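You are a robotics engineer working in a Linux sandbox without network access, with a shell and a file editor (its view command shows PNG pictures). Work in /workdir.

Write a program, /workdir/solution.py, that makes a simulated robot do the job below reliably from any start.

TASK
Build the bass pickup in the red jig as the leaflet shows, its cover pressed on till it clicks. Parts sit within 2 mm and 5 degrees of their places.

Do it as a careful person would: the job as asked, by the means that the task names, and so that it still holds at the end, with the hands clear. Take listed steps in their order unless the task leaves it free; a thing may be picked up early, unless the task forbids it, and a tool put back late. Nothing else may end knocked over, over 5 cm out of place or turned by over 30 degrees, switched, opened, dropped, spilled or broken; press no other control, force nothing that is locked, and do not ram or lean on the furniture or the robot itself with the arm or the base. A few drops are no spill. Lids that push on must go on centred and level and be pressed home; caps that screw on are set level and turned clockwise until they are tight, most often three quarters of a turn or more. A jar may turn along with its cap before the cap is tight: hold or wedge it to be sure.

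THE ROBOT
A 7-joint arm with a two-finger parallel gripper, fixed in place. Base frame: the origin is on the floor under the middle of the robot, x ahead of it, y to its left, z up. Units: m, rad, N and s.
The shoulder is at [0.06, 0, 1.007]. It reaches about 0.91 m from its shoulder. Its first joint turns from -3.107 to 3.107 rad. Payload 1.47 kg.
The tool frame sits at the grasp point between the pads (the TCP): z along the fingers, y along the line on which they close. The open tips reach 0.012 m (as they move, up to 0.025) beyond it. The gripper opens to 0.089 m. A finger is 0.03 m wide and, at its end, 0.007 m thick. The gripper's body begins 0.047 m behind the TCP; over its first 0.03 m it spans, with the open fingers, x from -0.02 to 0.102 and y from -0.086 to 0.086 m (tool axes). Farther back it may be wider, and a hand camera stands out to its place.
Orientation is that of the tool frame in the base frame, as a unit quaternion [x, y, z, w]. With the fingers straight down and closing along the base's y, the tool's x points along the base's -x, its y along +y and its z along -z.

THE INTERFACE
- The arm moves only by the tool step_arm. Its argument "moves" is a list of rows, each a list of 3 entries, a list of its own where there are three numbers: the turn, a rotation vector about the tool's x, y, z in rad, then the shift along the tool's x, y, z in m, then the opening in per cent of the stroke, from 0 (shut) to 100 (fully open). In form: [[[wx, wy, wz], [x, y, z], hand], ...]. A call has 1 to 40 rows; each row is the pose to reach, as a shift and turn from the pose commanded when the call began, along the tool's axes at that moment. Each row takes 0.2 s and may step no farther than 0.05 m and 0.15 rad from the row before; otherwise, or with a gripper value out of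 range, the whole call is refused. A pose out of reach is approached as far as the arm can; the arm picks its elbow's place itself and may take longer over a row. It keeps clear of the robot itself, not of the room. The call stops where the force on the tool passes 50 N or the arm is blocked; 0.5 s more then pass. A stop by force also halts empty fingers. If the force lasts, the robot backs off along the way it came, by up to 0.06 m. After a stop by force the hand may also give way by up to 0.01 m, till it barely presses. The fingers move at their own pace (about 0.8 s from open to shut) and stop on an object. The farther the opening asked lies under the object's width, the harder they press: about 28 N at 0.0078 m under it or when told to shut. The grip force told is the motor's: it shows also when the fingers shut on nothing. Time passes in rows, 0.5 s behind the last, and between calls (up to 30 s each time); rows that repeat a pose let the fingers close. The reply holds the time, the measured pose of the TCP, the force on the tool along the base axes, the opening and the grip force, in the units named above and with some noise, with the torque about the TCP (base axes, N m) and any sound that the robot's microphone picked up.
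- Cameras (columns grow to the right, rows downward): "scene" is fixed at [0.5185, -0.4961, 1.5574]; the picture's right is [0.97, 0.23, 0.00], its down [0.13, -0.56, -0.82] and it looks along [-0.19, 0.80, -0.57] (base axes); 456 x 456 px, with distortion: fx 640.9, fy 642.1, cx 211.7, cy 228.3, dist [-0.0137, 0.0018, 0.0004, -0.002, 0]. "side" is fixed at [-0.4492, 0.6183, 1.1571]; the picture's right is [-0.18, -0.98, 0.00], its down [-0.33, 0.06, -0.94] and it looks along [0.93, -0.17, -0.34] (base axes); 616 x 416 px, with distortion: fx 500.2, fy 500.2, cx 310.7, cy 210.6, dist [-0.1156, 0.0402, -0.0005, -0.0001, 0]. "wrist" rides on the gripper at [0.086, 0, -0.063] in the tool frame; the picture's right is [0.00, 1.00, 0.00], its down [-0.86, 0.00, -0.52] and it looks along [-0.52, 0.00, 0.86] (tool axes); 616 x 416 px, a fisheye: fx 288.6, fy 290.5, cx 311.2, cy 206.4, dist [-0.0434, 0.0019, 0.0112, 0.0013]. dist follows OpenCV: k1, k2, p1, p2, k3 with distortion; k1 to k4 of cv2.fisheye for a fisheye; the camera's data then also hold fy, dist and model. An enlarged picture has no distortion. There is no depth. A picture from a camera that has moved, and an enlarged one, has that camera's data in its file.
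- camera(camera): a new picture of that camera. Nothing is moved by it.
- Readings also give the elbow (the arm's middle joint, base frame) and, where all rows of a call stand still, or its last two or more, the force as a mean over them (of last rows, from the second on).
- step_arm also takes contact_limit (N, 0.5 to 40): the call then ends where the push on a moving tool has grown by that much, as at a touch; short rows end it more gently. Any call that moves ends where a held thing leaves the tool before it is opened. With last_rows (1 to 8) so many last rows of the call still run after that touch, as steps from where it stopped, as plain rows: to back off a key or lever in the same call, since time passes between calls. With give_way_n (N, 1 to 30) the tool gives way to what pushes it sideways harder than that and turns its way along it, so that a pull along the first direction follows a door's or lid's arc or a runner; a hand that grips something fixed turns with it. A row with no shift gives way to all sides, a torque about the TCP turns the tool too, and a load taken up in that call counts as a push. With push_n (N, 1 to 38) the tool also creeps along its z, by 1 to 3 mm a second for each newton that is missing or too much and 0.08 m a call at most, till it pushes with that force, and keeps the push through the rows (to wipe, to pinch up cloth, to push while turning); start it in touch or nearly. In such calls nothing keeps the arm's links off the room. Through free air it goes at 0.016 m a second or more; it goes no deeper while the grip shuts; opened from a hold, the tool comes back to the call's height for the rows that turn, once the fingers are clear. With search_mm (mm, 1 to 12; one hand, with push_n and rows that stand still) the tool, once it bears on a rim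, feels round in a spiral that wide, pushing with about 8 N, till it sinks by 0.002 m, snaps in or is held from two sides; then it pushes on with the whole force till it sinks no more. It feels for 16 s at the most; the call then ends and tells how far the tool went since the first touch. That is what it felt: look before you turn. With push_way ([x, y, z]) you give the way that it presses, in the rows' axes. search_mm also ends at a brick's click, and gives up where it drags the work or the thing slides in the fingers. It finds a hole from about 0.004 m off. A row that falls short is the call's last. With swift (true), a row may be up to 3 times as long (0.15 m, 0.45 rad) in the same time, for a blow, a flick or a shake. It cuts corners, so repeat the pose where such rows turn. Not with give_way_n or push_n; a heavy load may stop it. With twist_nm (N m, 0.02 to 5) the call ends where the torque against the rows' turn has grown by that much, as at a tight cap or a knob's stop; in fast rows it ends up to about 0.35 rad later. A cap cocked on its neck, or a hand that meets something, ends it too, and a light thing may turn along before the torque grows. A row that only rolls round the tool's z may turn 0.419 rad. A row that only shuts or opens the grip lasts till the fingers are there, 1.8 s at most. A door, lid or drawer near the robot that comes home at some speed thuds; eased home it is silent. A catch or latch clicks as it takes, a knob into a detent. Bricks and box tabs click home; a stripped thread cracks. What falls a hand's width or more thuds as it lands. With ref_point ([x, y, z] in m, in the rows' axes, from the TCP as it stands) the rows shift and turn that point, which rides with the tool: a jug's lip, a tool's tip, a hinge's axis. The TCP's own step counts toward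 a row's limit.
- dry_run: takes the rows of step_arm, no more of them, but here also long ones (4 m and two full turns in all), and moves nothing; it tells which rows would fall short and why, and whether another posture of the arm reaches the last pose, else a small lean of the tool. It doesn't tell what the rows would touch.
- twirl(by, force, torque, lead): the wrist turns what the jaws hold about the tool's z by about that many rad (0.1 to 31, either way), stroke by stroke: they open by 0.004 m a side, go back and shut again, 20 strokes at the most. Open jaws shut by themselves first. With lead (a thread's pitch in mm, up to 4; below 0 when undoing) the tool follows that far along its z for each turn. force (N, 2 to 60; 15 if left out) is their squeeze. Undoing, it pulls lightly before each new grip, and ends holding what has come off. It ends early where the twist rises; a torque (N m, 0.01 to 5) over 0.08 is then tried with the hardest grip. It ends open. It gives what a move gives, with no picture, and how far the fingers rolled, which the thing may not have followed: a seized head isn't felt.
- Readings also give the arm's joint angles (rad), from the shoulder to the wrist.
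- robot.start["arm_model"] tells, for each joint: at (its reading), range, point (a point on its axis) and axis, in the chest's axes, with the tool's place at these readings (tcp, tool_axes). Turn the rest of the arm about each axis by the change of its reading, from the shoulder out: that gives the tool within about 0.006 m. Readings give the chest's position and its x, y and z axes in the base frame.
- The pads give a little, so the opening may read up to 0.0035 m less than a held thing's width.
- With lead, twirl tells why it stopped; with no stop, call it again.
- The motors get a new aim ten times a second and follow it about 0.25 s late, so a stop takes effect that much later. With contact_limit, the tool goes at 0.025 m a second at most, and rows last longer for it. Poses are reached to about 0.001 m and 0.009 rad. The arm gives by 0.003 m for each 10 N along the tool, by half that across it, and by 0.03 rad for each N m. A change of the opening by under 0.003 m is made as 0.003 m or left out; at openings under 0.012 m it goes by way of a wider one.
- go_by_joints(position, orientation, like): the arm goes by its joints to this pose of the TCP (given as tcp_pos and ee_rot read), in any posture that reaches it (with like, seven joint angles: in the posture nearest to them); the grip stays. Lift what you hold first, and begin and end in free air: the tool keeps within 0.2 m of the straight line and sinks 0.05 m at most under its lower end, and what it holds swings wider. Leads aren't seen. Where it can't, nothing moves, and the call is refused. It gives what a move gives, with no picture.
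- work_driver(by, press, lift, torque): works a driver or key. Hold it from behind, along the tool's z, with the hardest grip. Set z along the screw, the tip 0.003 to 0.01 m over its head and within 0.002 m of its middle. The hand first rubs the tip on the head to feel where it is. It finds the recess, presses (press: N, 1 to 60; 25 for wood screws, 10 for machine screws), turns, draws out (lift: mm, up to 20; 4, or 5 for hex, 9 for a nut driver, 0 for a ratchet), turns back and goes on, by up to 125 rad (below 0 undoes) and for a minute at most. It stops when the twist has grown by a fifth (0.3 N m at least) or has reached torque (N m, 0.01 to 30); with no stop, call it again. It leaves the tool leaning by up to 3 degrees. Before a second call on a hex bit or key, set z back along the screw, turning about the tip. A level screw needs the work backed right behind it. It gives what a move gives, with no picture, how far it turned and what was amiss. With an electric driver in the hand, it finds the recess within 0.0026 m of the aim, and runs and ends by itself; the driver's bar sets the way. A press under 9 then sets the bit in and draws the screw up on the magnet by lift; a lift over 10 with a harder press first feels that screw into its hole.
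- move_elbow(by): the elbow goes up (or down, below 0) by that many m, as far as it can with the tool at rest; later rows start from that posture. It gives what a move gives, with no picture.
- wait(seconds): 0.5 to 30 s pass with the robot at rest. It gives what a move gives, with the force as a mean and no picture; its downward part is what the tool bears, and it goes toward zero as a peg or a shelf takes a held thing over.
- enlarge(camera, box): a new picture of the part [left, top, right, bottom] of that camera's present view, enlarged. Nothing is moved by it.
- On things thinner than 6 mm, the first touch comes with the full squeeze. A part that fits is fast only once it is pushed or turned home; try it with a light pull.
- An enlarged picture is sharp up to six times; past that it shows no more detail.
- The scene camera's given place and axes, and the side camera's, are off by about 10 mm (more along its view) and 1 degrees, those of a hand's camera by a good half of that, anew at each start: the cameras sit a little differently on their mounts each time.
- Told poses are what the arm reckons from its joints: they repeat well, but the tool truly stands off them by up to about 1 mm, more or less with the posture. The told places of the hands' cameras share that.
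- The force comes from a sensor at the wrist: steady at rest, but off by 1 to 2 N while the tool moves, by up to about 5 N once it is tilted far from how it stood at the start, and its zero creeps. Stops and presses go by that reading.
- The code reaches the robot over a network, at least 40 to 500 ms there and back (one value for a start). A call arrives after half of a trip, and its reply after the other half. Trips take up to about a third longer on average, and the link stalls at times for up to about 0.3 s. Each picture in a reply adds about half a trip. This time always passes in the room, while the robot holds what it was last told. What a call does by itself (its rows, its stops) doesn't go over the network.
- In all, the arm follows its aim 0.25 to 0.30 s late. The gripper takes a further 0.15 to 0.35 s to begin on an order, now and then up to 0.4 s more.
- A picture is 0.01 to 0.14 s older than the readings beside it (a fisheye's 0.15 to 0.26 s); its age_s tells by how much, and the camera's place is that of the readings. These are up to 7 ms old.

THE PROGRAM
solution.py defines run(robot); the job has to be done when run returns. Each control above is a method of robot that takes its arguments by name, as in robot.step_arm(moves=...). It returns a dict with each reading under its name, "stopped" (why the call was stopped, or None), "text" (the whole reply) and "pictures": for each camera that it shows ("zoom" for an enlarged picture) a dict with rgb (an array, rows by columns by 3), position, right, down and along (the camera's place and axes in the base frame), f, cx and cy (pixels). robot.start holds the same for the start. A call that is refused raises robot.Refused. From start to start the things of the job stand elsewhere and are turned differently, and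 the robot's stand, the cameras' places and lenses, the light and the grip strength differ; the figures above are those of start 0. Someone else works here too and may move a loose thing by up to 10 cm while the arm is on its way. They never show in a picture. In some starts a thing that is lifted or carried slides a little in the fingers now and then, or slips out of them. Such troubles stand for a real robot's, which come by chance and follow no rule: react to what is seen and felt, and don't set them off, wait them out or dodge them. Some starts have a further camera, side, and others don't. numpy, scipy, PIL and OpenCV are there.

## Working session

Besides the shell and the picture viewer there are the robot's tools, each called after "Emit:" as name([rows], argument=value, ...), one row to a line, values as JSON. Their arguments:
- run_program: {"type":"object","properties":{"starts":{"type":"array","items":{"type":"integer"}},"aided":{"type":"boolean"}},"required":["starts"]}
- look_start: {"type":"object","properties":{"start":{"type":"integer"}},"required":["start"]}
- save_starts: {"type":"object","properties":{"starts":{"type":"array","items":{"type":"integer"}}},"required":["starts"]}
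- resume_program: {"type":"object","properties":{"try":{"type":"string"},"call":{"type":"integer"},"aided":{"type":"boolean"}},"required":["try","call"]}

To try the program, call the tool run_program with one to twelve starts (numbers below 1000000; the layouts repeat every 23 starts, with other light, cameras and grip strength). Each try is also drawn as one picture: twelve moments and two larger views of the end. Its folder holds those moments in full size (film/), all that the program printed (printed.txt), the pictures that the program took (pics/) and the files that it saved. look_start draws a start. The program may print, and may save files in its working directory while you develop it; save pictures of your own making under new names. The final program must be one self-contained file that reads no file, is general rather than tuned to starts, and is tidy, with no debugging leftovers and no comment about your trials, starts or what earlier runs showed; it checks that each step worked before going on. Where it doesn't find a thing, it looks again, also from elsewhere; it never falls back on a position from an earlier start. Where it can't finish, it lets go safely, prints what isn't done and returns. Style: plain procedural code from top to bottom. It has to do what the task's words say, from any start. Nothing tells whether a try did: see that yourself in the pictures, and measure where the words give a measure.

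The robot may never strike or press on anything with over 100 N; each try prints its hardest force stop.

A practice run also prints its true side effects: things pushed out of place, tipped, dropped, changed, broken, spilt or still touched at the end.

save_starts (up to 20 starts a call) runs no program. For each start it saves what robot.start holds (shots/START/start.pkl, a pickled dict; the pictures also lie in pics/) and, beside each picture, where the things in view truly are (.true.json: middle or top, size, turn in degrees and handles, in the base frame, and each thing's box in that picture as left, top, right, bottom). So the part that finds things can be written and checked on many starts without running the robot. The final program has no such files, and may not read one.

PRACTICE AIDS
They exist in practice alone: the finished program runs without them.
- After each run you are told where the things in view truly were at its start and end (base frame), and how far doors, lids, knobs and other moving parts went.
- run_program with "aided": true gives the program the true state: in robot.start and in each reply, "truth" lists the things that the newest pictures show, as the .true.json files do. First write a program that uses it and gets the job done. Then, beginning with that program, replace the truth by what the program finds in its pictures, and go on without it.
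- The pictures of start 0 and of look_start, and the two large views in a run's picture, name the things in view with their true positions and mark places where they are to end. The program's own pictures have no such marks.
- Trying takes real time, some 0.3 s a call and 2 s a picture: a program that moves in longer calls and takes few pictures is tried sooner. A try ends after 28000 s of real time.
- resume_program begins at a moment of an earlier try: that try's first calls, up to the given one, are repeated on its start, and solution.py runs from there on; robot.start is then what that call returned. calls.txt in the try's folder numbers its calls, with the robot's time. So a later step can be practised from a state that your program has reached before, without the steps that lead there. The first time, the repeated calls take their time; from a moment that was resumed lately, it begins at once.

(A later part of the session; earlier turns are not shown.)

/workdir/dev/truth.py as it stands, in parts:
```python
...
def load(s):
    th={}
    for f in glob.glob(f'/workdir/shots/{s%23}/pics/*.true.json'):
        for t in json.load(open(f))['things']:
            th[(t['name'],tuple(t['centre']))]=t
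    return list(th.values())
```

```bash
cd /workdir && ls -la . src dev runs && cat src/a_head.py src/b_arm.py
```

```text
.:
total 76
drwxr-xr-x  9 agent agent  4096 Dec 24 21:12 .
drwxr-xr-x 22 root  root   4096 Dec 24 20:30 ..
drwxr-xr-x  2 agent agent  4096 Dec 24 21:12 __pycache__
drwxr-xr-x  2 agent agent  4096 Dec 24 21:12 dev
drwxr-xr-x  2 agent agent  4096 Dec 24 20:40 pics
drwxr-xr-x 10 agent agent  4096 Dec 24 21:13 runs
drwxr-xr-x 25 agent agent  4096 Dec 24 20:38 shots
-rw-r--r--  1 agent agent 28859 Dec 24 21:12 solution.py
drwxr-xr-x  2 agent agent  4096 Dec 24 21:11 src
drwxr-xr-x  3 agent agent  4096 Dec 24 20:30 start0
-rw-r--r--  1 agent agent  1000 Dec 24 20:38 tools_a.py

dev:
total 64
drwxr-xr-x 2 agent agent 4096 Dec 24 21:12 .
drwxr-xr-x 9 agent agent 4096 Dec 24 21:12 ..
-rw-r--r-- 1 agent agent  245 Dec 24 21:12 build.sh
-rw-r--r-- 1 agent agent 2899 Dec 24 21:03 fitgeo.py
-rw-r--r-- 1 agent agent 1446 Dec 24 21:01 geo.py
-rw-r--r-- 1 agent agent  998 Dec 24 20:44 k.py
-rw-r--r-- 1 agent agent 1180 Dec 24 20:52 k2.py
-rw-r--r-- 1 agent agent 1904 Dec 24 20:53 k3.py
-rw-r--r-- 1 agent agent 2024 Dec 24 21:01 k4.py
-rw-r--r-- 1 agent agent  194 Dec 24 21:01 k5.py
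-rw-r--r-- 1 agent agent 2484 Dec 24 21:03 k6.py
-rw-r--r-- 1 agent agent  771 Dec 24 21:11 k7.py
-rw-r--r-- 1 agent agent 2412 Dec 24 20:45 lib0.py
-rw-r--r-- 1 agent agent  999 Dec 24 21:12 main_survey.py
-rw-r--r-- 1 agent agent  251 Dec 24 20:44 truth.py
-rw-r--r-- 1 agent agent 1400 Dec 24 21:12 wrap.py

runs:
total 40
drwxr-xr-x 10 agent agent 4096 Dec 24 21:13 .
drwxr-xr-x  9 agent agent 4096 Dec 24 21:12 ..
drwxr-xr-x  4 agent agent 4096 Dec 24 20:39 003_start1
drwxr-xr-x  4 agent agent 4096 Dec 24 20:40 004_start1
drwxr-xr-x  4 agent agent 4096 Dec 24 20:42 005_start1
drwxr-xr-x  4 agent agent 4096 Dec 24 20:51 006_start3
drwxr-xr-x  4 agent agent 4096 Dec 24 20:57 007_start3
drwxr-xr-x  4 agent agent 4096 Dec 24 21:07 008_start3
drwxr-xr-x  4 agent agent 4096 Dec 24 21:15 009_start23
drwxr-xr-x  4 agent agent 4096 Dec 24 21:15 009_start29

src:
total 44
drwxr-xr-x 2 agent agent 4096 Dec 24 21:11 .
drwxr-xr-x 9 agent agent 4096 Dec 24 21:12 ..
-rw-r--r-- 1 agent agent 3313 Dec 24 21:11 a_head.py
-rw-r--r-- 1 agent agent 4568 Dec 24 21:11 b_arm.py
-rw-r--r-- 1 agent agent 3213 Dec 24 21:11 c_cam.py
-rw-r--r-- 1 agent agent 8845 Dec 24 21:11 d_fit.py
-rw-r--r-- 1 agent agent 6521 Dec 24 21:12 e_jig.py
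"""Builds the bass pickup in the red jig: baseplate, magnet, spacers, coils, pole pieces, cover."""
import cv2
import numpy as np
from scipy.ndimage import gaussian_filter1d
from scipy.optimize import least_squares
from scipy.spatial.transform import Rotation

MM = 0.001
DEG = np.pi / 180
UP = np.array([0.0, 0.0, 1.0])
CORNERS = [(a, b) for a in (-1, 1) for b in (-1, 1)]

# The robot.
SHOULDER = np.array([0.06, 0.0, 1.007])
STROKE = 0.0889
CAMERA_PLACE = np.array([0.086, 0.0, -0.063])
CAMERA_AXES = np.array([[0.0, -0.8561, -0.5168], [1.0, 0.0, 0.0], [0.0, -0.5168, 0.8561]])
FINGERS_DOWN = np.diag([1.0, -1.0, -1.0])
USUAL_JIG_HEIGHT = 0.76

# A shape is a list of upright prisms: x, y, half length, half width, corner radius, bottom, top (mm).
BRACKETS = [prism for a, b in CORNERS for prism in (
    (a * 58.0, b * 23.7, 2.7, 9.6, 0, 0, 3), (a * 47.3, b * 30.7, 8.0, 2.7, 0, 0, 3))]
PINS = [(a * 43.5, b * 11.5, 1.7, 1.7, 1.7, 2, 17) for a, b in CORNERS]
WALLS = [prism for a, b in CORNERS for prism in (
    (a * 36.5, b * 11.6, 2.5, 4.85, 0, 2, 5), (a * 33.5, b * 23.6, 5.5, 0.7, 0, 2, 5))]
SHAPES = {
    "jig": [(0, 0, 75, 46, 5, -12, 0)] + BRACKETS,
    "baseplate": [(0, 0, 54, 27, 3, 0, 2)] + PINS + WALLS,
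    "magnet": [(0, 0, 36, 6.3, 0, 0, 6)],
    "spacer": [(0, 0, 36, 2.9, 0, 0, 6)],
    "coil": [(0, 0, 49, 11, 11, 0, 12.7)],
    "pole": [(0, 0, 4.75, 4.75, 4.75, 0.8, 21.2), (0, 0, 3.9, 3.9, 3.9, 0, 22)],
    "cover": [(0, 0, 53, 26.5, 3, 0, 22)],
}
POLE_ROW = (-28.5, -9.5, 9.5, 28.5)
HOLES = {
    "coil": [(x, 0, 5.0) for x in POLE_ROW] + [(x, 0, 2.0) for x in (-43.5, 43.5)],
    "cover": [(x, y, 5.2) for x in POLE_ROW for y in (-11.5, 11.5)],
}

state = {}


class Trouble(Exception):
    """A step that cannot be finished."""


# ---------------------------------------------------------------- poses

def turn(vector):
    return cv2.Rodrigues(np.asarray(vector, float))[0]


def turn_vector(rotation):
    return Rotation.from_matrix(rotation).as_rotvec()


def pose_of(position=(0, 0, 0), rotation=np.eye(3)):
    pose = np.eye(4)
    pose[:3, :3], pose[:3, 3] = rotation, position
    return pose


def inverse(pose):
    return pose_of(-pose[:3, :3].T @ pose[:3, 3], pose[:3, :3].T)


def apply(pose, points):
    return np.asarray(points) @ pose[:3, :3].T + pose[:3, 3]


def shifted(pose, shift):
    return pose_of(pose[:3, 3] + shift, pose[:3, :3])


def level_pose(position, yaw):
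    return pose_of(position, turn(UP * yaw))


def yaw_of(pose):
    return np.arctan2(pose[1, 0], pose[0, 0])


def wrap(angle):
    return (angle + np.pi) % (2 * np.pi) - np.pi


def azimuth(point):
    return np.arctan2(point[1] - SHOULDER[1], point[0] - SHOULDER[0])


def unit(vector):
    return vector / np.maximum(np.linalg.norm(vector, axis=-1, keepdims=True), 1e-12)


def tool_angles(pose):
    """The tool's heading, counted from straight away from the robot, and its lean as a turn vector."""
    axis = np.cross(-UP, pose[:3, 2])
    lean = unit(axis) * np.arctan2(np.linalg.norm(axis), -pose[2, 2])
    forward = turn(-lean) @ pose[:3, 0]
    return wrap(np.arctan2(forward[1], forward[0]) - azimuth(pose[:3, 3])), lean


def tool_pose(position, heading, lean=np.zeros(3)):
    return pose_of(position, turn(lean) @ turn(UP * (heading + azimuth(position))) @ FINGERS_DOWN)


# ---------------------------------------------------------------- the arm

def tip_reach(gap):
    """How far the fingertips stand beyond the TCP at this opening."""
    return np.sqrt(0.055 ** 2 - (0.0355 - (STROKE - gap) / 2) ** 2) - 0.030


def joint_angles(pose):
    """The elbow-up joint angles for a tool pose, or None where the arm has no comfortable reach."""
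    model = state["arm"]
    heading = tool_angles(pose)[0]
    angles = np.array([azimuth(pose[:3, 3]), 0.4, 0.0, 1.8, 0.0, 0.9, -heading])
    if abs(heading) > 172 * DEG:
        return None
    for _ in range(25):
        chain, axes, points = pose_of(state["chest"]), [], []
        for axis, point, change in zip(model["axis"], model["point"], angles - model["at"]):
            axes.append(chain[:3, :3] @ axis)
            points.append(apply(chain, point))
            rotation = turn(axis * change)
            chain = chain @ pose_of(point - rotation @ point, rotation)
        tool = chain @ pose_of(model["tcp"], model["tool_axes"].T)
        error = np.r_[pose[:3, 3] - tool[:3, 3], turn_vector(pose[:3, :3] @ tool[:3, :3].T)]
        if np.abs(error).max() < 0.001:
            inside = np.all((angles > model["range"][:, 0] + 0.12) & (angles < model["range"][:, 1] - 0.08))
            return angles if inside and angles[3] > 0.72 else None
        jacobian = np.vstack([np.cross(axes, tool[:3, 3] - points).T, np.transpose(axes)])
        jacobian[:, 2] = 0
        step = jacobian.T @ np.linalg.solve(jacobian @ jacobian.T + 1e-4 * np.eye(6), error)
        angles = angles + step / max(1.0, np.abs(step).max() / 0.4)
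    return None


def take_readings(reply, trust=1.0):
    """Notes a reply. The commanded pose is not told, so its estimate is drawn toward the measured one."""
    tool = pose_of(reply["tcp_pos"], Rotation.from_quat(reply["ee_rot"]).as_matrix())
    aim = state.get("aim", tool)
    drift = turn_vector(tool[:3, :3] @ aim[:3, :3].T)
    state["aim"] = pose_of(aim[:3, 3] + trust * (tool[:3, 3] - aim[:3, 3]), turn(trust * drift) @ aim[:3, :3])
    state.update(tool=tool, gap=reply["finger_gap"], joints=np.array(reply["joint angles"]), reply=reply)


def follow(robot, path, **options):
    """Runs a list of tool poses, one a row. True if the arm got through all of them."""
    hand = float(np.clip(100 * state["opening"] / STROKE, 0, 100))
    while path:
        back = inverse(state["aim"])
        rows = [back @ pose for pose in path[:40]]
        turned = np.cumsum([0] + [np.linalg.norm(turn_vector(a[:3, :3].T @ b[:3, :3])) for a, b in zip(rows, rows[1:])])
        count = int(np.sum(turned < 2.8))
        moves = [[turn_vector(row[:3, :3]).tolist(), row[:3, 3].tolist(), hand] for row in rows[:count]]
        reply = robot.step_arm(moves=moves, **options)
        state["aim"], path = path[count - 1], path[count:]
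        complete = not reply["stopped"] and "out of reach" not in reply["text"]
        take_readings(reply, 0.4 if complete and "push_n" not in options else 1.0)
        if not complete:
            return False
    return True


def line(start, goal, stride=0.045):
    """Rows from one pose to another. The hand turns the way round that its last joint allows."""
    (heading0, lean0), (heading1, lean1) = tool_angles(start), tool_angles(goal)
    count = max(1, int(np.ceil(np.linalg.norm(goal[:3, 3] - start[:3, 3]) / stride)))
    while True:
        path = [tool_pose(start[:3, 3] + t * (goal[:3, 3] - start[:3, 3]), heading0 + t * (heading1 - heading0),
                          lean0 + t * (lean1 - lean0)) for t in np.linspace(0, 1, count + 1)]
        steps = [np.linalg.norm(turn_vector(a[:3, :3].T @ b[:3, :3])) for a, b in zip(path, path[1:])]
        if max(steps) < 0.14:
            return path[1:]
        count += 1


def move(robot, goal, stride=0.045, rest=0, **options):
    return follow(robot, line(state["aim"], goal, stride) + [goal] * rest, **options)


def set_opening(robot, opening):
    state["opening"] = opening
    return follow(robot, [state["aim"]])


def go_by_joints(robot, goal):
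    """Goes to a pose in free air and ends in the elbow-up posture."""
    angles = joint_angles(goal)
    if angles is None:
        return False
    try:
        reply = robot.go_by_joints(position=goal[:3, 3].tolist(), like=angles.tolist(),
                                   orientation=Rotation.from_matrix(goal[:3, :3]).as_quat().tolist())
    except robot.Refused:
        return False
    state["aim"] = goal
    take_readings(reply, 1.0 if reply["stopped"] else 0.4)
    return not reply["stopped"]
```

```bash
cd /workdir && cat src/c_cam.py src/d_fit.py
```

```text
# ---------------------------------------------------------------- pictures

def make_view(picture):
    """A picture with its camera's pose (right, down, along) and lens."""
    axes = np.stack([picture["right"], picture["down"], picture["along"]], 1)
    return {"image": picture["rgb"].astype(np.float32), "camera": pose_of(picture["position"], axes),
            "focal": np.array([picture["f"], picture.get("fy", picture["f"])]),
            "centre": np.array([picture["cx"], picture["cy"]]),
            "fisheye": picture.get("model") == "fisheye", "dist": picture.get("dist")}


def project(view, points):
    """Pixels of base-frame points. Points behind the camera land far outside the picture."""
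    local = (points - view["camera"][:3, 3]) @ view["camera"][:3, :3]
    flat = local[..., :2] / np.maximum(local[..., 2:], 1e-4)
    if view["dist"] is not None:
        k = view["dist"]
        radius = np.maximum(np.linalg.norm(flat, axis=-1, keepdims=True), 1e-9)
        if view["fisheye"]:
            angle = np.arctan(radius)
            flat = flat / radius * angle * (1 + k[0] * angle ** 2 + k[1] * angle ** 4 + k[2] * angle ** 6)
        else:
            flat = flat * (1 + k[0] * np.minimum(radius, 1) ** 2 + k[1] * np.minimum(radius, 1) ** 4)
    return np.where(local[..., 2:] > 0.01, flat * view["focal"] + view["centre"], -1e4)


def sample(image, pixels, border=cv2.BORDER_CONSTANT):
    pixels = np.clip(pixels, -1e4, 1e4).astype(np.float32)
    return cv2.remap(image, pixels[..., 0], pixels[..., 1], cv2.INTER_LINEAR, borderMode=border)


def in_picture(view, pixels, margin=3):
    return np.all((pixels > margin) & (pixels < np.array(view["image"].shape[1::-1]) - 1 - margin), axis=-1)


def plane_grid(frame, half_length, half_width, step):
    """Base-frame points of a grid in the x-y plane of a frame, as rows (y) by columns (x)."""
    x, y = np.meshgrid(np.arange(-half_length, half_length, step), np.arange(-half_width, half_width, step))
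    return apply(frame, np.stack([x, y, 0 * x], -1))


def take_view(robot, points):
    """An enlarged picture from the hand's camera that covers these points. The arm has to be at rest."""
    lens = dict(state["lens"], camera=state["tool"] @ state["mount"])
    pixels = project(lens, points)
    height, width = lens["image"].shape[:2]
    half = int(np.clip(np.ptp(pixels, axis=0).max() / 2 + 6, 52, 150))
    u, v = np.clip((pixels.min(0) + pixels.max(0)) / 2, half, (width - half, height - half)).astype(int).tolist()
    reply = robot.enlarge(camera="wrist", box=[u - half, v - half, u + half, v + half])
    view = make_view(reply["pictures"]["zoom"])
    view["tool"] = pose_of(state["tool"][:3, 3], view["camera"][:3, :3] @ CAMERA_AXES.T)
    view["camera"] = view["tool"] @ state["mount"]
    view["gap"] = state["gap"]
    return view


def looking_pose(point, distance, heading, slant=22 * DEG, lean=np.zeros(3)):
    """A tool pose from which the camera sees the point at this distance and slant to the fingers."""
    sight = state["mount"][:3, 3] + distance * np.array([-np.sin(slant), 0, np.cos(slant)])
    rotation = tool_pose(point, heading, lean)[:3, :3]
    return pose_of(point - rotation @ sight, rotation)


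# ---------------------------------------------------------------- fitting shapes to edges

def outline(half_length, half_width, radius, spacing=2.0):
    """Points (mm) round a rounded rectangle, with their outward normals."""
    points, normals = [], []
    halves = np.array([half_length, half_width])
    for quarter, corner in enumerate([(1, 1), (-1, 1), (-1, -1), (1, -1)]):
        normal = np.array([np.cos(quarter * np.pi / 2), np.sin(quarter * np.pi / 2)]).round()
        along = np.array([-normal[1], normal[0]])
        straight = np.abs(along) @ halves - radius
        count = int(np.ceil(straight / spacing * (2 if straight < 15 else 1))) if straight > 1 else 0
        for t in (np.arange(count) + 0.5) / max(count, 1) * 2 - 1:
            points.append(normal * halves + along * t * straight)
            normals.append(normal)
        count = int(np.clip(np.ceil(radius * 1.2), 2, 7)) if radius else 0
        for angle in (quarter + (np.arange(count) + 0.5) / max(count, 1)) * np.pi / 2:
            normals.append(np.array([np.cos(angle), np.sin(angle)]))
            points.append(corner * (halves - radius) + radius * normals[-1])
    return np.c_[points, np.zeros(len(points))], np.c_[normals, np.zeros(len(points))]


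def rims(kind):
    """The level edges of a shape: points (m), the normals of their side faces, and +1 on top or -1 below."""
    if kind not in state["rims"]:
        parts = []
        for x, y, half_length, half_width, radius, bottom, top in SHAPES[kind]:
            points, normals = outline(half_length, half_width, radius)
            parts += [(points + (x, y, z), normals, np.full(len(points), side)) for z, side in ((top, 1), (bottom, -1))]
        for x, y, radius in HOLES.get(kind, []):
            points, normals = outline(radius, radius, radius)
            parts.append((points + (x, y, SHAPES[kind][0][6]), -normals, np.ones(len(points))))
        points, normals, sides = (np.concatenate(column) for column in zip(*parts))
        state["rims"][kind] = points * MM, normals, sides
    return state["rims"][kind]


def boxes_of(kind, pose, shrink=0.0):
    """A shape's prisms as boxes (pose of the middle, half sizes); rounded ones may be shrunk to lie inside."""
    return [(pose @ pose_of(MM * np.array([x, y, (bottom + top) / 2])),
             MM * np.array([half_length - shrink * radius, half_width - shrink * radius, (top - bottom) / 2]))
            for x, y, half_length, half_width, radius, bottom, top in SHAPES[kind]]


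def finger_boxes(tool, gap, margin=0.0):
    """Boxes round the fingers, their links and the gripper's body."""
    tip = tip_reach(gap)
    boxes = [(tool @ pose_of((0, 0, -0.14)), np.array([0.036, 0.06, 0.085]))]
    for side in (-1, 1):
        for inner, outer, top, bottom, half_width in ((0, 7, 40, 0, 15), (7, 14, 40, 17, 15), (2, 34, 80, 30, 17)):
            middle = (0, side * (gap / 2 + MM * (inner + outer) / 2), tip - MM * (top + bottom) / 2)
            boxes.append((tool @ pose_of(middle), MM * np.array([half_width, (outer - inner) / 2, (top - bottom) / 2]) + margin))
    return boxes


def hidden(eye, points, boxes):
    """Which points a box hides from the eye."""
    poses, halves = np.array([box[0] for box in boxes]), np.array([box[1] for box in boxes])[:, None]
    origin = np.einsum("bij,bi->bj", poses[:, :3, :3], eye - poses[:, :3, 3])[:, None]
    rays = (points - eye) @ poses[:, :3, :3] + 1e-12
    first, second = (-halves - origin) / rays, (halves - origin) / rays
    enter, leave = np.minimum(first, second).max(-1), np.maximum(first, second).min(-1)
    return np.any((enter < leave) & (leave > 0) & (enter < 1 - 0.5 * MM / np.linalg.norm(points - eye, axis=1)), axis=0)


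def visible_edges(kind, pose, view, screens):
    """Points and directions, in the shape's own frame, of the edges that show in a view."""
    eye = apply(inverse(pose), view["camera"][:3, 3])
    points, normals, sides = rims(kind)
    sight = unit(eye - points)
    facing = np.maximum(np.sum(sight * normals, 1), sight[:, 2] * sides) > 0.08
    points, directions = [points[facing]], [np.cross(UP, normals[facing])]
    for x, y, half_length, _, radius, bottom, top in SHAPES[kind]:
        if radius == half_length and radius != 3.9:
            flank = unit(np.cross(UP, eye - MM * np.array([x, y, 0]))) * radius
            heights = np.linspace(bottom + 1.5, top - 1.5, 8)
            points.append(MM * np.array([(x, y, z) + side * flank for z in heights for side in (-1, 1)]))
            directions.append(np.tile(UP, (16, 1)))
    points, directions = np.concatenate(points), np.concatenate(directions)
    placed = apply(pose, points)
    boxes = boxes_of(kind, pose, 0.3) + finger_boxes(view["tool"], view["gap"], 0.3 * MM) + list(screens)
    keep = in_picture(view, project(view, placed)) & ~hidden(view["camera"][:3, 3], placed, boxes)
    return points[keep], directions[keep]


def find_edges(view, points, directions, reach):
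    """Looks across each projected edge for a colour step: where it is, the way across, its offset and strength."""
    pixels = project(view, points)
    along = unit(project(view, points + 0.1 * MM * directions) - pixels)
    across = along[:, ::-1] * (1, -1)
    step = max(0.5, reach / 8)
    offsets = np.arange(-np.ceil(2 * reach / step) - 3, np.ceil(2 * reach / step) + 4) * step
    track = pixels[:, None] + across[:, None] * offsets[:, None]
    profile = sum(sample(view["image"], track + k * along[:, None], cv2.BORDER_REPLICATE) for k in (-1.2, 0, 1.2)) / 3
    slope = np.linalg.norm(gaussian_filter1d(profile, 1.4, axis=1, order=1), axis=2) / 0.5
    strength = slope / (profile.mean((1, 2))[:, None] + 25)
    peaks = (slope[:, 1:-1] >= slope[:, :-2]) & (slope[:, 1:-1] > slope[:, 2:])
    merit = peaks * np.sqrt(strength[:, 1:-1]) * np.exp(-0.5 * (offsets[1:-1] / reach) ** 2)
    rows, best = np.arange(len(points)), merit.argmax(1) + 1
    before, peak, after = slope[rows, best - 1], slope[rows, best], slope[rows, best + 1]
    offset = offsets[best] + step * np.clip(0.5 * (before - after) / np.minimum(before - 2 * peak + after, -1e-6), -1, 1)
    return pixels + across * offset[:, None], across, offset, np.clip((strength[rows, best] - 0.015) / 0.06, 0, 1)


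def fit_shape(kind, pose, views, slack, reaches=(3.0, 2.0, 1.2, 0.7, 0.4), screens=(), axes=np.eye(3), prior=None):
    """Fits a shape's pose to the edges in some views.

    slack says how far the pose is thought to be from the prior, along (mm) and about (degrees) the given axes.
    reaches are the distances (mm) within which edges are sought, round by round.
    Returns the pose and the share of its edges that were found.
    """
    prior = pose if prior is None else prior
    middle = MM * UP * (SHAPES[kind][0][5] + SHAPES[kind][0][6]) / 2
    stiffness = np.kron(np.eye(2), axes.T) / (np.array(slack) * np.repeat([MM, DEG], 3))[:, None]
    support = 0.0
    for reach in reaches:
        jacobians, offsets, weights, scales = [], [], [], []
        centre = apply(pose, middle)
        for view in views:
            points, directions = visible_edges(kind, pose, view, screens)
            if len(points) < 6:
                continue
            points = apply(pose, points)
            sight = points - view["camera"][:3, 3]
            depth = sight @ view["camera"][:3, 2]
            scale = max(1.2, reach * MM * view["focal"][0] / depth.mean())
            _, across, offset, weight = find_edges(view, points, directions @ pose[:3, :3].T, scale)
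            sideways = across @ view["camera"][:3, :2].T
            gradient = (sideways - np.outer(np.sum(sideways * sight, 1) / depth, view["camera"][:3, 2]))
            gradient *= view["focal"][0] / depth[:, None]
            jacobians.append(np.c_[gradient, np.cross(points - centre, gradient)])
            offsets.append(offset)
            weights.append(weight)
            scales.append(np.full(len(points), scale))
        if not jacobians:
            return pose, 0.0
        jacobian, offset, weight, scale = (np.concatenate(column) for column in (jacobians, offsets, weights, scales))
        away = np.r_[centre - apply(prior, middle), turn_vector(pose[:3, :3] @ prior[:3, :3].T)]
        change = np.zeros(6)
        for _ in range(4):
            robust = weight / (1 + ((offset - jacobian @ change) / (0.5 * scale)) ** 2) / np.maximum(1.5, 0.6 * scale) ** 2
            change = np.linalg.solve((jacobian.T * robust) @ jacobian + stiffness.T @ stiffness,
                                     jacobian.T @ (robust * offset) - stiffness.T @ stiffness @ away)
        support = float(np.mean(weight * np.exp(-0.5 * ((offset - jacobian @ change) / scale * 1.3) ** 2)))
        rotation = turn(change[3:]) @ pose[:3, :3]
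        pose = pose_of(centre + change[:3] - rotation @ middle, rotation)
    return pose, support
```

```bash
cd /workdir && cat src/e_jig.py dev/main_survey.py dev/wrap.py dev/build.sh dev/truth.py
```

```text
# ---------------------------------------------------------------- the jig and the camera's mount

def spot_jig(view, height):
    """The rough pose of a red slab of the jig's size that lies on light wood, and how well it matches."""
    step = 2 * MM
    grid = plane_grid(pose_of((0.2, 0.1, height)), 0.85, 0.95, step)
    red, green, blue = np.moveaxis(sample(view["image"], project(view, grid)) + 3, -1, 0)
    reddish = cv2.morphologyEx(np.uint8((red > 1.45 * green) & (red > 1.45 * blue) & (green < 1.45 * blue)),
                               cv2.MORPH_OPEN, np.ones((3, 3)))
    woody = (red > 0.95 * green) & (red < 1.5 * green) & (green > 1.18 * blue)
    best, best_merit = None, 0.3
    for contour in cv2.findContours(reddish, cv2.RETR_EXTERNAL, cv2.CHAIN_APPROX_SIMPLE)[0]:
        (u, v), size, angle = cv2.minAreaRect(contour)
        misfit = np.abs(np.log(np.maximum(sorted(size), 1) * step / (0.092, 0.150))).sum()
        place = grid[0, 0] + (u * step, v * step, 0)
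        if misfit > 1.0 or np.linalg.norm(place - SHOULDER) > 0.85:
            continue
        inside = cv2.fillConvexPoly(np.zeros_like(reddish), cv2.convexHull(contour), 1)
        ring = cv2.dilate(inside, np.ones((21, 21))) > cv2.dilate(inside, np.ones((7, 7)))
        merit = woody[ring].mean() * (1 - 0.5 * misfit)
        if merit > best_merit:
            yaw = angle * DEG + (np.pi / 2 if size[0] < size[1] else 0)
            best, best_merit = level_pose(place, yaw), merit
    return best, best_merit


def look_from_above(robot, point):
    """Takes the hand high over a point and returns the wide picture of its camera."""
    for heading in (150, -150, 100, -100):
        if go_by_joints(robot, looking_pose(point, 0.37, heading * DEG, 31 * DEG)):
            take_readings(robot.wait(seconds=0.5), 0.4)
            return make_view(robot.camera(camera="wrist")["pictures"]["wrist"])
    return None


def find_jig(robot):
    """Spots the jig in the first pictures, or else by looking round, and confirms it from above."""
    spotted = [spot_jig(make_view(picture), USUAL_JIG_HEIGHT) for picture in robot.start["pictures"].values()]
    spotted = [(pose[:3, 3], merit) for pose, merit in spotted if pose is not None]
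    votes = [sum(merit for other, merit in spotted if np.linalg.norm(other - place) < 0.1) + own for place, own in spotted]
    places = [spotted[index][0] for index in np.argsort(votes)[::-1]]
    places += [(0.06 + 0.55 * np.cos(a), 0.55 * np.sin(a), USUAL_JIG_HEIGHT) for a in DEG * np.array([40, 0, 80, -40, -80])]
    for place in places:
        for _ in range(2):
            view = look_from_above(robot, np.array(place))
            jig = spot_jig(view, USUAL_JIG_HEIGHT)[0] if view else None
            if jig is None:
                break
            if np.linalg.norm(jig[:3, 3] - place) < 0.12:
                return jig
            place = jig[:3, 3]
    raise Trouble("the red jig was not found")


def fit_jig_alone(view, height):
    """The jig's pose as one view shows it, whatever the error of the camera's place."""
    rough = spot_jig(view, height)[0]
    if rough is None:
        return None, 0.0
    sight = unit(rough[:3, 3] - view["camera"][:3, 3])
    fits = [fit_shape("jig", shifted(rough, sight * far), [view], (20, 20, 20, 1.5, 1.5, 5), (5, 4, 3, 2, 1.2, 0.7, 0.4, 0.4))
            for far in (-0.03, -0.015, 0, 0.015, 0.03)]
    return max(fits, key=lambda fit: fit[1])


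def feel_jig_top(robot, jig):
    """The height of the jig's top, by a light touch of the fingertips in its middle."""
    state["opening"] = 0.014
    above = jig[:3, 3] + UP * (tip_reach(0.014) + 0.035)
    heading = tool_angles(state["aim"])[0]
    move(robot, tool_pose(above, heading))
    for depth, stride in ((0.07, 0.004), (0.006, 0.001)):
        if move(robot, shifted(state["aim"], -UP * depth), stride, contact_limit=2.5):
            raise Trouble("the jig's top was not felt")
        height = state["tool"][2, 3] - tip_reach(state["gap"])
        move(robot, shifted(state["aim"], UP * 0.003))
    state["opening"] = STROKE
    move(robot, shifted(state["aim"], UP * 0.05))
    return height


def calibrate(robot, jig):
    """Finds how the hand's camera sits on its mount, from views round the jig and a touch on it."""
    corners = MM * np.array([(a * 90, b * 60, 0) for a, b in CORNERS])
    sightings = []
    for heading, distance in ((150, 0.27), (90, 0.17), (30, 0.24), (-30, 0.17), (-90, 0.27), (-150, 0.17)):
        pose = looking_pose(jig[:3, 3], distance, heading * DEG)
        if joint_angles(pose) is None or not move(robot, pose, rest=2):
            continue
        view = take_view(robot, apply(jig, corners))
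        seen, support = fit_jig_alone(view, jig[2, 3])
        if support > 0.4:
            seen = seen if seen[:3, 0] @ jig[:3, 0] > 0 else seen @ level_pose(0, np.pi)
            points, directions = visible_edges("jig", seen, view, ())
            pixels, across, _, weight = find_edges(view, apply(seen, points), directions @ seen[:3, :3].T, 1.5)
            sightings.append((view, points, pixels, across * weight[:, None], seen))
    if len(sightings) < 3:
        raise Trouble("the jig was not seen clearly")
    middle = np.mean([sighting[4][:3, 3] for sighting in sightings], axis=0)
    height = feel_jig_top(robot, level_pose(middle, 0))

    def unpack(x):
        return pose_of(CAMERA_PLACE + x[:3], turn(x[3:6]) @ CAMERA_AXES), level_pose((x[6], x[7], height), x[8])

    def misfits(x):
        mount, pose = unpack(x)
        return np.concatenate([
            np.sum((project(dict(view, camera=view["tool"] @ mount), apply(pose, points)) - pixels) * across, 1)
            for view, points, pixels, across, _ in sightings])

    result = least_squares(misfits, np.r_[np.zeros(6), middle[:2], yaw_of(jig)], loss="soft_l1", f_scale=0.7, x_scale=0.001)
    if np.median(np.abs(result.fun)) > 1.5:
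        raise Trouble("the views of the jig do not agree")
    state["mount"], jig = unpack(result.x)
    return jig if jig[:2, 1] @ (jig[:2, 3] - SHOULDER[:2]) > 0 else jig @ level_pose(0, np.pi)


def begin(robot):
    model = robot.start["arm_model"]
    state.clear()
    state.update(arm={key: np.array(value) for key, value in model.items()}, chest=robot.start["chest position"],
                 mount=pose_of(CAMERA_PLACE, CAMERA_AXES), lens=make_view(robot.start["pictures"]["wrist"]),
                 opening=STROKE, rims={})
    state["arm"]["axis"] = unit(state["arm"]["axis"])
    take_readings(robot.start)


def run(robot):
    begin(robot)
    jig = find_jig(robot)
    print("rough", jig[:3, 3], yaw_of(jig) / DEG)
    jig = state["jig"] = calibrate(robot, jig)
    print("jig", jig[:3, 3], yaw_of(jig) / DEG, "mount", (state["mount"][:3, 3] - CAMERA_PLACE) / MM, turn_vector(state["mount"][:3, :3] @ CAMERA_AXES.T))
    state["first"] = len(_VIEWS)
    for x, y in [(-.21, .04), (-.21, -.12), (-.02, -.12), (.16, -.12), (.33, -.12), (.33, .04), (.16, .04), (-.02, .04)]:
        point = apply(jig, (x, y, -0.01))
        for heading, lean in ((-120, 0), (-140, 10), (-160, 20)):
            a = azimuth(point)
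            pose = looking_pose(point, 0.27, heading * DEG, 15 * DEG, lean * DEG * np.array([np.sin(a), -np.cos(a), 0]))
            if joint_angles(pose) is not None:
                break
        ok = move(robot, pose, rest=2)
        print(x, y, heading, ok, state["joints"], state["reply"]["t"])
        take_view(robot, apply(jig, [(x + .14 * a, y + .14 * b, -0.01) for a, b in CORNERS]))


# ---- development logging (not part of the final program)
import pickle as _pk, time as _tm, traceback as _tb
_LOG = []
_run = run
_take_view = take_view
_VIEWS = []
def take_view(robot, points):
    v = _take_view(robot, points)
    _VIEWS.append(dict(v, image=v["image"].astype(np.uint8), t=state["reply"].get("t"), call=len(_LOG), held=state.get("held"),
                       things=[{k: x for k, x in t.items() if k != "views"} for t in state.get("things", [])]))
    return v
class _Proxy:
    def __init__(self, robot): self.r = robot; self.start = robot.start; self.Refused = robot.Refused
    def __getattr__(self, name):
        def call(**kw):
            reply = getattr(self.r, name)(**kw)
            _LOG.append((name, kw, {k: v for k, v in reply.items() if k != "pictures"}))
            return reply
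        return call
def run(robot):
    t0 = _tm.time()
    try:
        _run(_Proxy(robot))
    except Exception:
        _tb.print_exc()
        print("CRASH", _tb.format_exc())
    keep = {k: v for k, v in state.items() if k not in ("views", "lens", "things", "detail")}
    keep["things"] = [{k: x for k, x in t.items() if k != "views"} for t in state.get("things", [])]
    _pk.dump({"log": _LOG, "views": _VIEWS, "state": keep}, open("log.pkl", "wb"))
    print("real", round(_tm.time() - t0), "cpu", round(_tm.process_time()), "views", len(_VIEWS))
    print("\n" * 1600)
cd /workdir
cat src/[a-y]_*.py > solution.py
if [ -n "$2" ]; then cat $2 >> solution.py; else cat src/z_*.py >> solution.py; fi
if [ "$1" != final ]; then cat dev/wrap.py >> solution.py; fi
python3 -m py_compile solution.py && wc -l solution.py
import pickle,json,glob,numpy as np
def load(s):
    th={}
    for f in glob.glob(f'/workdir/shots/{s%23}/pics/*.true.json'):
        for t in json.load(open(f))['things']:
            th[(t['name'],tuple(t['centre']))]=t
    return list(th.values())
```

```bash
cd /workdir && ls runs/009_start23 runs/009_start23/pics && grep -v '^$' runs/009_start23/printed.txt; python3 -c "
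import sys; sys.path.insert(0,'dev')
from truth import load
for t in load(0): print(t)
"; cat > dev/sheet.py <<'E'
import pickle,sys,cv2,numpy as np
d=pickle.load(open(sys.argv[1]+'/log.pkl','rb'))
idx=[int(a) for a in sys.argv[3:]] or list(range(d['state'].get('first',0),len(d['views'])))
ims=[d['views'][i]['image'] for i in idx]
cols=min(len(ims),4 if len(ims)>4 else 2)
while len(ims)%cols: ims.append(0*ims[0])
S=np.vstack([np.hstack(ims[i:i+cols]) for i in range(0,len(ims),cols)])
if S.shape[1]>2000: S=cv2.resize(S,None,fx=2000/S.shape[1],fy=2000/S.shape[1],interpolation=cv2.INTER_AREA)
cv2.imwrite(sys.argv[2],S[...,::-1])
E
python3 dev/sheet.py runs/009_start23 /tmp/s.png
```

```text
runs/009_start23:
calls.txt
film
film.png
log.pkl
pics
printed.txt
solution.py

runs/009_start23/pics:
000_scene.json
000_scene.png
000_side.json
000_side.png
000_wrist.json
000_wrist.png
003_wrist.json
003_wrist.png
006_zoom.json
006_zoom.png
008_zoom.json
008_zoom.png
011_zoom.json
011_zoom.png
013_zoom.json
013_zoom.png
016_zoom.json
016_zoom.png
018_zoom.json
018_zoom.png
028_zoom.json
028_zoom.png
031_zoom.json
031_zoom.png
034_zoom.json
034_zoom.png
036_zoom.json
036_zoom.png
038_zoom.json
038_zoom.png
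041_zoom.json
041_zoom.png
043_zoom.json
043_zoom.png
045_zoom.json
045_zoom.png
rough [0.33400012 0.59100012 0.76      ] 135.0
jig [0.34298094 0.59802908 0.76043458] -45.409061646579225 mount [-3.52405992 -2.3814151  -3.94486271] [-0.00219704 -0.00933119  0.00477166]
-0.21 0.04 -160 True [ 1.878  0.908 -0.874  1.171  0.782  1.012  2.449] 34.7
-0.21 -0.12 -120 True [ 1.869  0.878 -0.717  0.969  0.532  1.456  1.887] 37.6
-0.02 -0.12 -120 True [ 2.058  0.515 -0.988  1.672  0.456  1.201  1.813] 40.0
0.16 -0.12 -120 True [ 2.016  0.37  -1.208  1.909  0.38   1.124  1.848] 42.3
0.33 -0.12 -120 True [ 1.676  0.426 -1.23   1.876  0.44   1.154  1.806] 44.5
0.33 0.04 -120 True [ 1.025  0.949 -0.857  0.899  0.66   1.518  1.864] 46.8
0.16 0.04 -120 True [ 1.3    0.918 -0.845  0.958  0.641  1.491  1.854] 49.0
-0.02 0.04 -140 True [ 1.709  0.813 -0.904  1.253  0.675  1.189  2.129] 51.2
real 100 cpu 3 views 14
{'name': 'brass baseplate', 'centre': [0.159, 0.668, 0.763], 'size': [0.108, 0.054, 0.017], 'yaw': -45.0, 'tilt': 0, 'foot_top_z': [0.755, 0.772], 'box': [159, 195, 202, 227]}
{'name': 'bar magnet', 'centre': [0.19, 0.753, 0.754], 'size': [0.072, 0.013, 0.006], 'yaw': 44.0, 'tilt': 90, 'foot_top_z': [0.748, 0.761], 'box': [189, 188, 216, 201]}
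{'name': 'wooden spacer', 'centre': [0.324, 0.443, 0.743], 'size': [0.072, 0.006, 0.006], 'yaw': -52.0, 'tilt': 0, 'foot_top_z': [0.74, 0.746], 'box': [220, 278, 239, 302]}
{'name': 'wound coil', 'centre': [0.511, 0.284, 0.746], 'size': [0.098, 0.022, 0.013], 'yaw': -17.0, 'tilt': 0, 'foot_top_z': [0.74, 0.753], 'box': [289, 349, 345, 382]}
{'name': 'wooden spacer', 'centre': [0.359, 0.717, 0.751], 'size': [0.072, 0.006, 0.006], 'yaw': -96.0, 'tilt': 0, 'foot_top_z': [0.748, 0.754], 'box': [265, 205, 276, 223]}
{'name': 'wound coil', 'centre': [0.528, 0.449, 0.754], 'size': [0.098, 0.022, 0.013], 'yaw': -136.0, 'tilt': 0, 'foot_top_z': [0.748, 0.761], 'box': [313, 288, 358, 314]}
{'name': 'steel pole piece', 'centre': [0.356, 0.481, 0.759], 'size': [0.01, 0.01, 0.022], 'yaw': -17.0, 'tilt': 0, 'foot_top_z': [0.748, 0.77], 'box': [247, 268, 252, 280]}
{'name': 'steel pole piece', 'centre': [0.425, 0.525, 0.759], 'size': [0.01, 0.01, 0.022], 'yaw': -106.0, 'tilt': 0, 'foot_top_z': [0.748, 0.77], 'box': [285, 261, 290, 272]}
{'name': 'steel pole piece', 'centre': [0.453, 0.461, 0.759], 'size': [0.01, 0.01, 0.022], 'yaw': 20.0, 'tilt': 0, 'foot_top_z': [0.748, 0.77], 'box': [294, 282, 300, 294]}
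{'name': 'steel pole piece', 'centre': [0.559, 0.37, 0.751], 'size': [0.01, 0.01, 0.022], 'yaw': 176.0, 'tilt': 0, 'foot_top_z': [0.74, 0.762], 'box': [345, 328, 352, 339]}
{'name': 'steel pole piece', 'centre': [0.472, 0.508, 0.759], 'size': [0.01, 0.01, 0.022], 'yaw': 160.0, 'tilt': 0, 'foot_top_z': [0.748, 0.77], 'box': [307, 269, 313, 281]}
{'name': 'steel pole piece', 'centre': [0.55, 0.566, 0.751], 'size': [0.01, 0.01, 0.022], 'yaw': -148.0, 'tilt': 0, 'foot_top_z': [0.74, 0.762], 'box': [349, 261, 354, 272]}
{'name': 'steel pole piece', 'centre': [0.441, 0.324, 0.751], 'size': [0.01, 0.01, 0.022], 'yaw': -13.0, 'tilt': 0, 'foot_top_z': [0.74, 0.762], 'box': [276, 334, 282, 346]}
{'name': 'steel pole piece', 'centre': [0.367, 0.334, 0.751], 'size': [0.01, 0.01, 0.022], 'yaw': -84.0, 'tilt': 0, 'foot_top_z': [0.74, 0.762], 'box': [236, 322, 242, 335]}
{'name': 'white pickup cover', 'centre': [0.277, 0.786, 0.759], 'size': [0.106, 0.053, 0.022], 'yaw': -45.0, 'tilt': 0, 'foot_top_z': [0.748, 0.77], 'box': [221, 175, 263, 207]}
```

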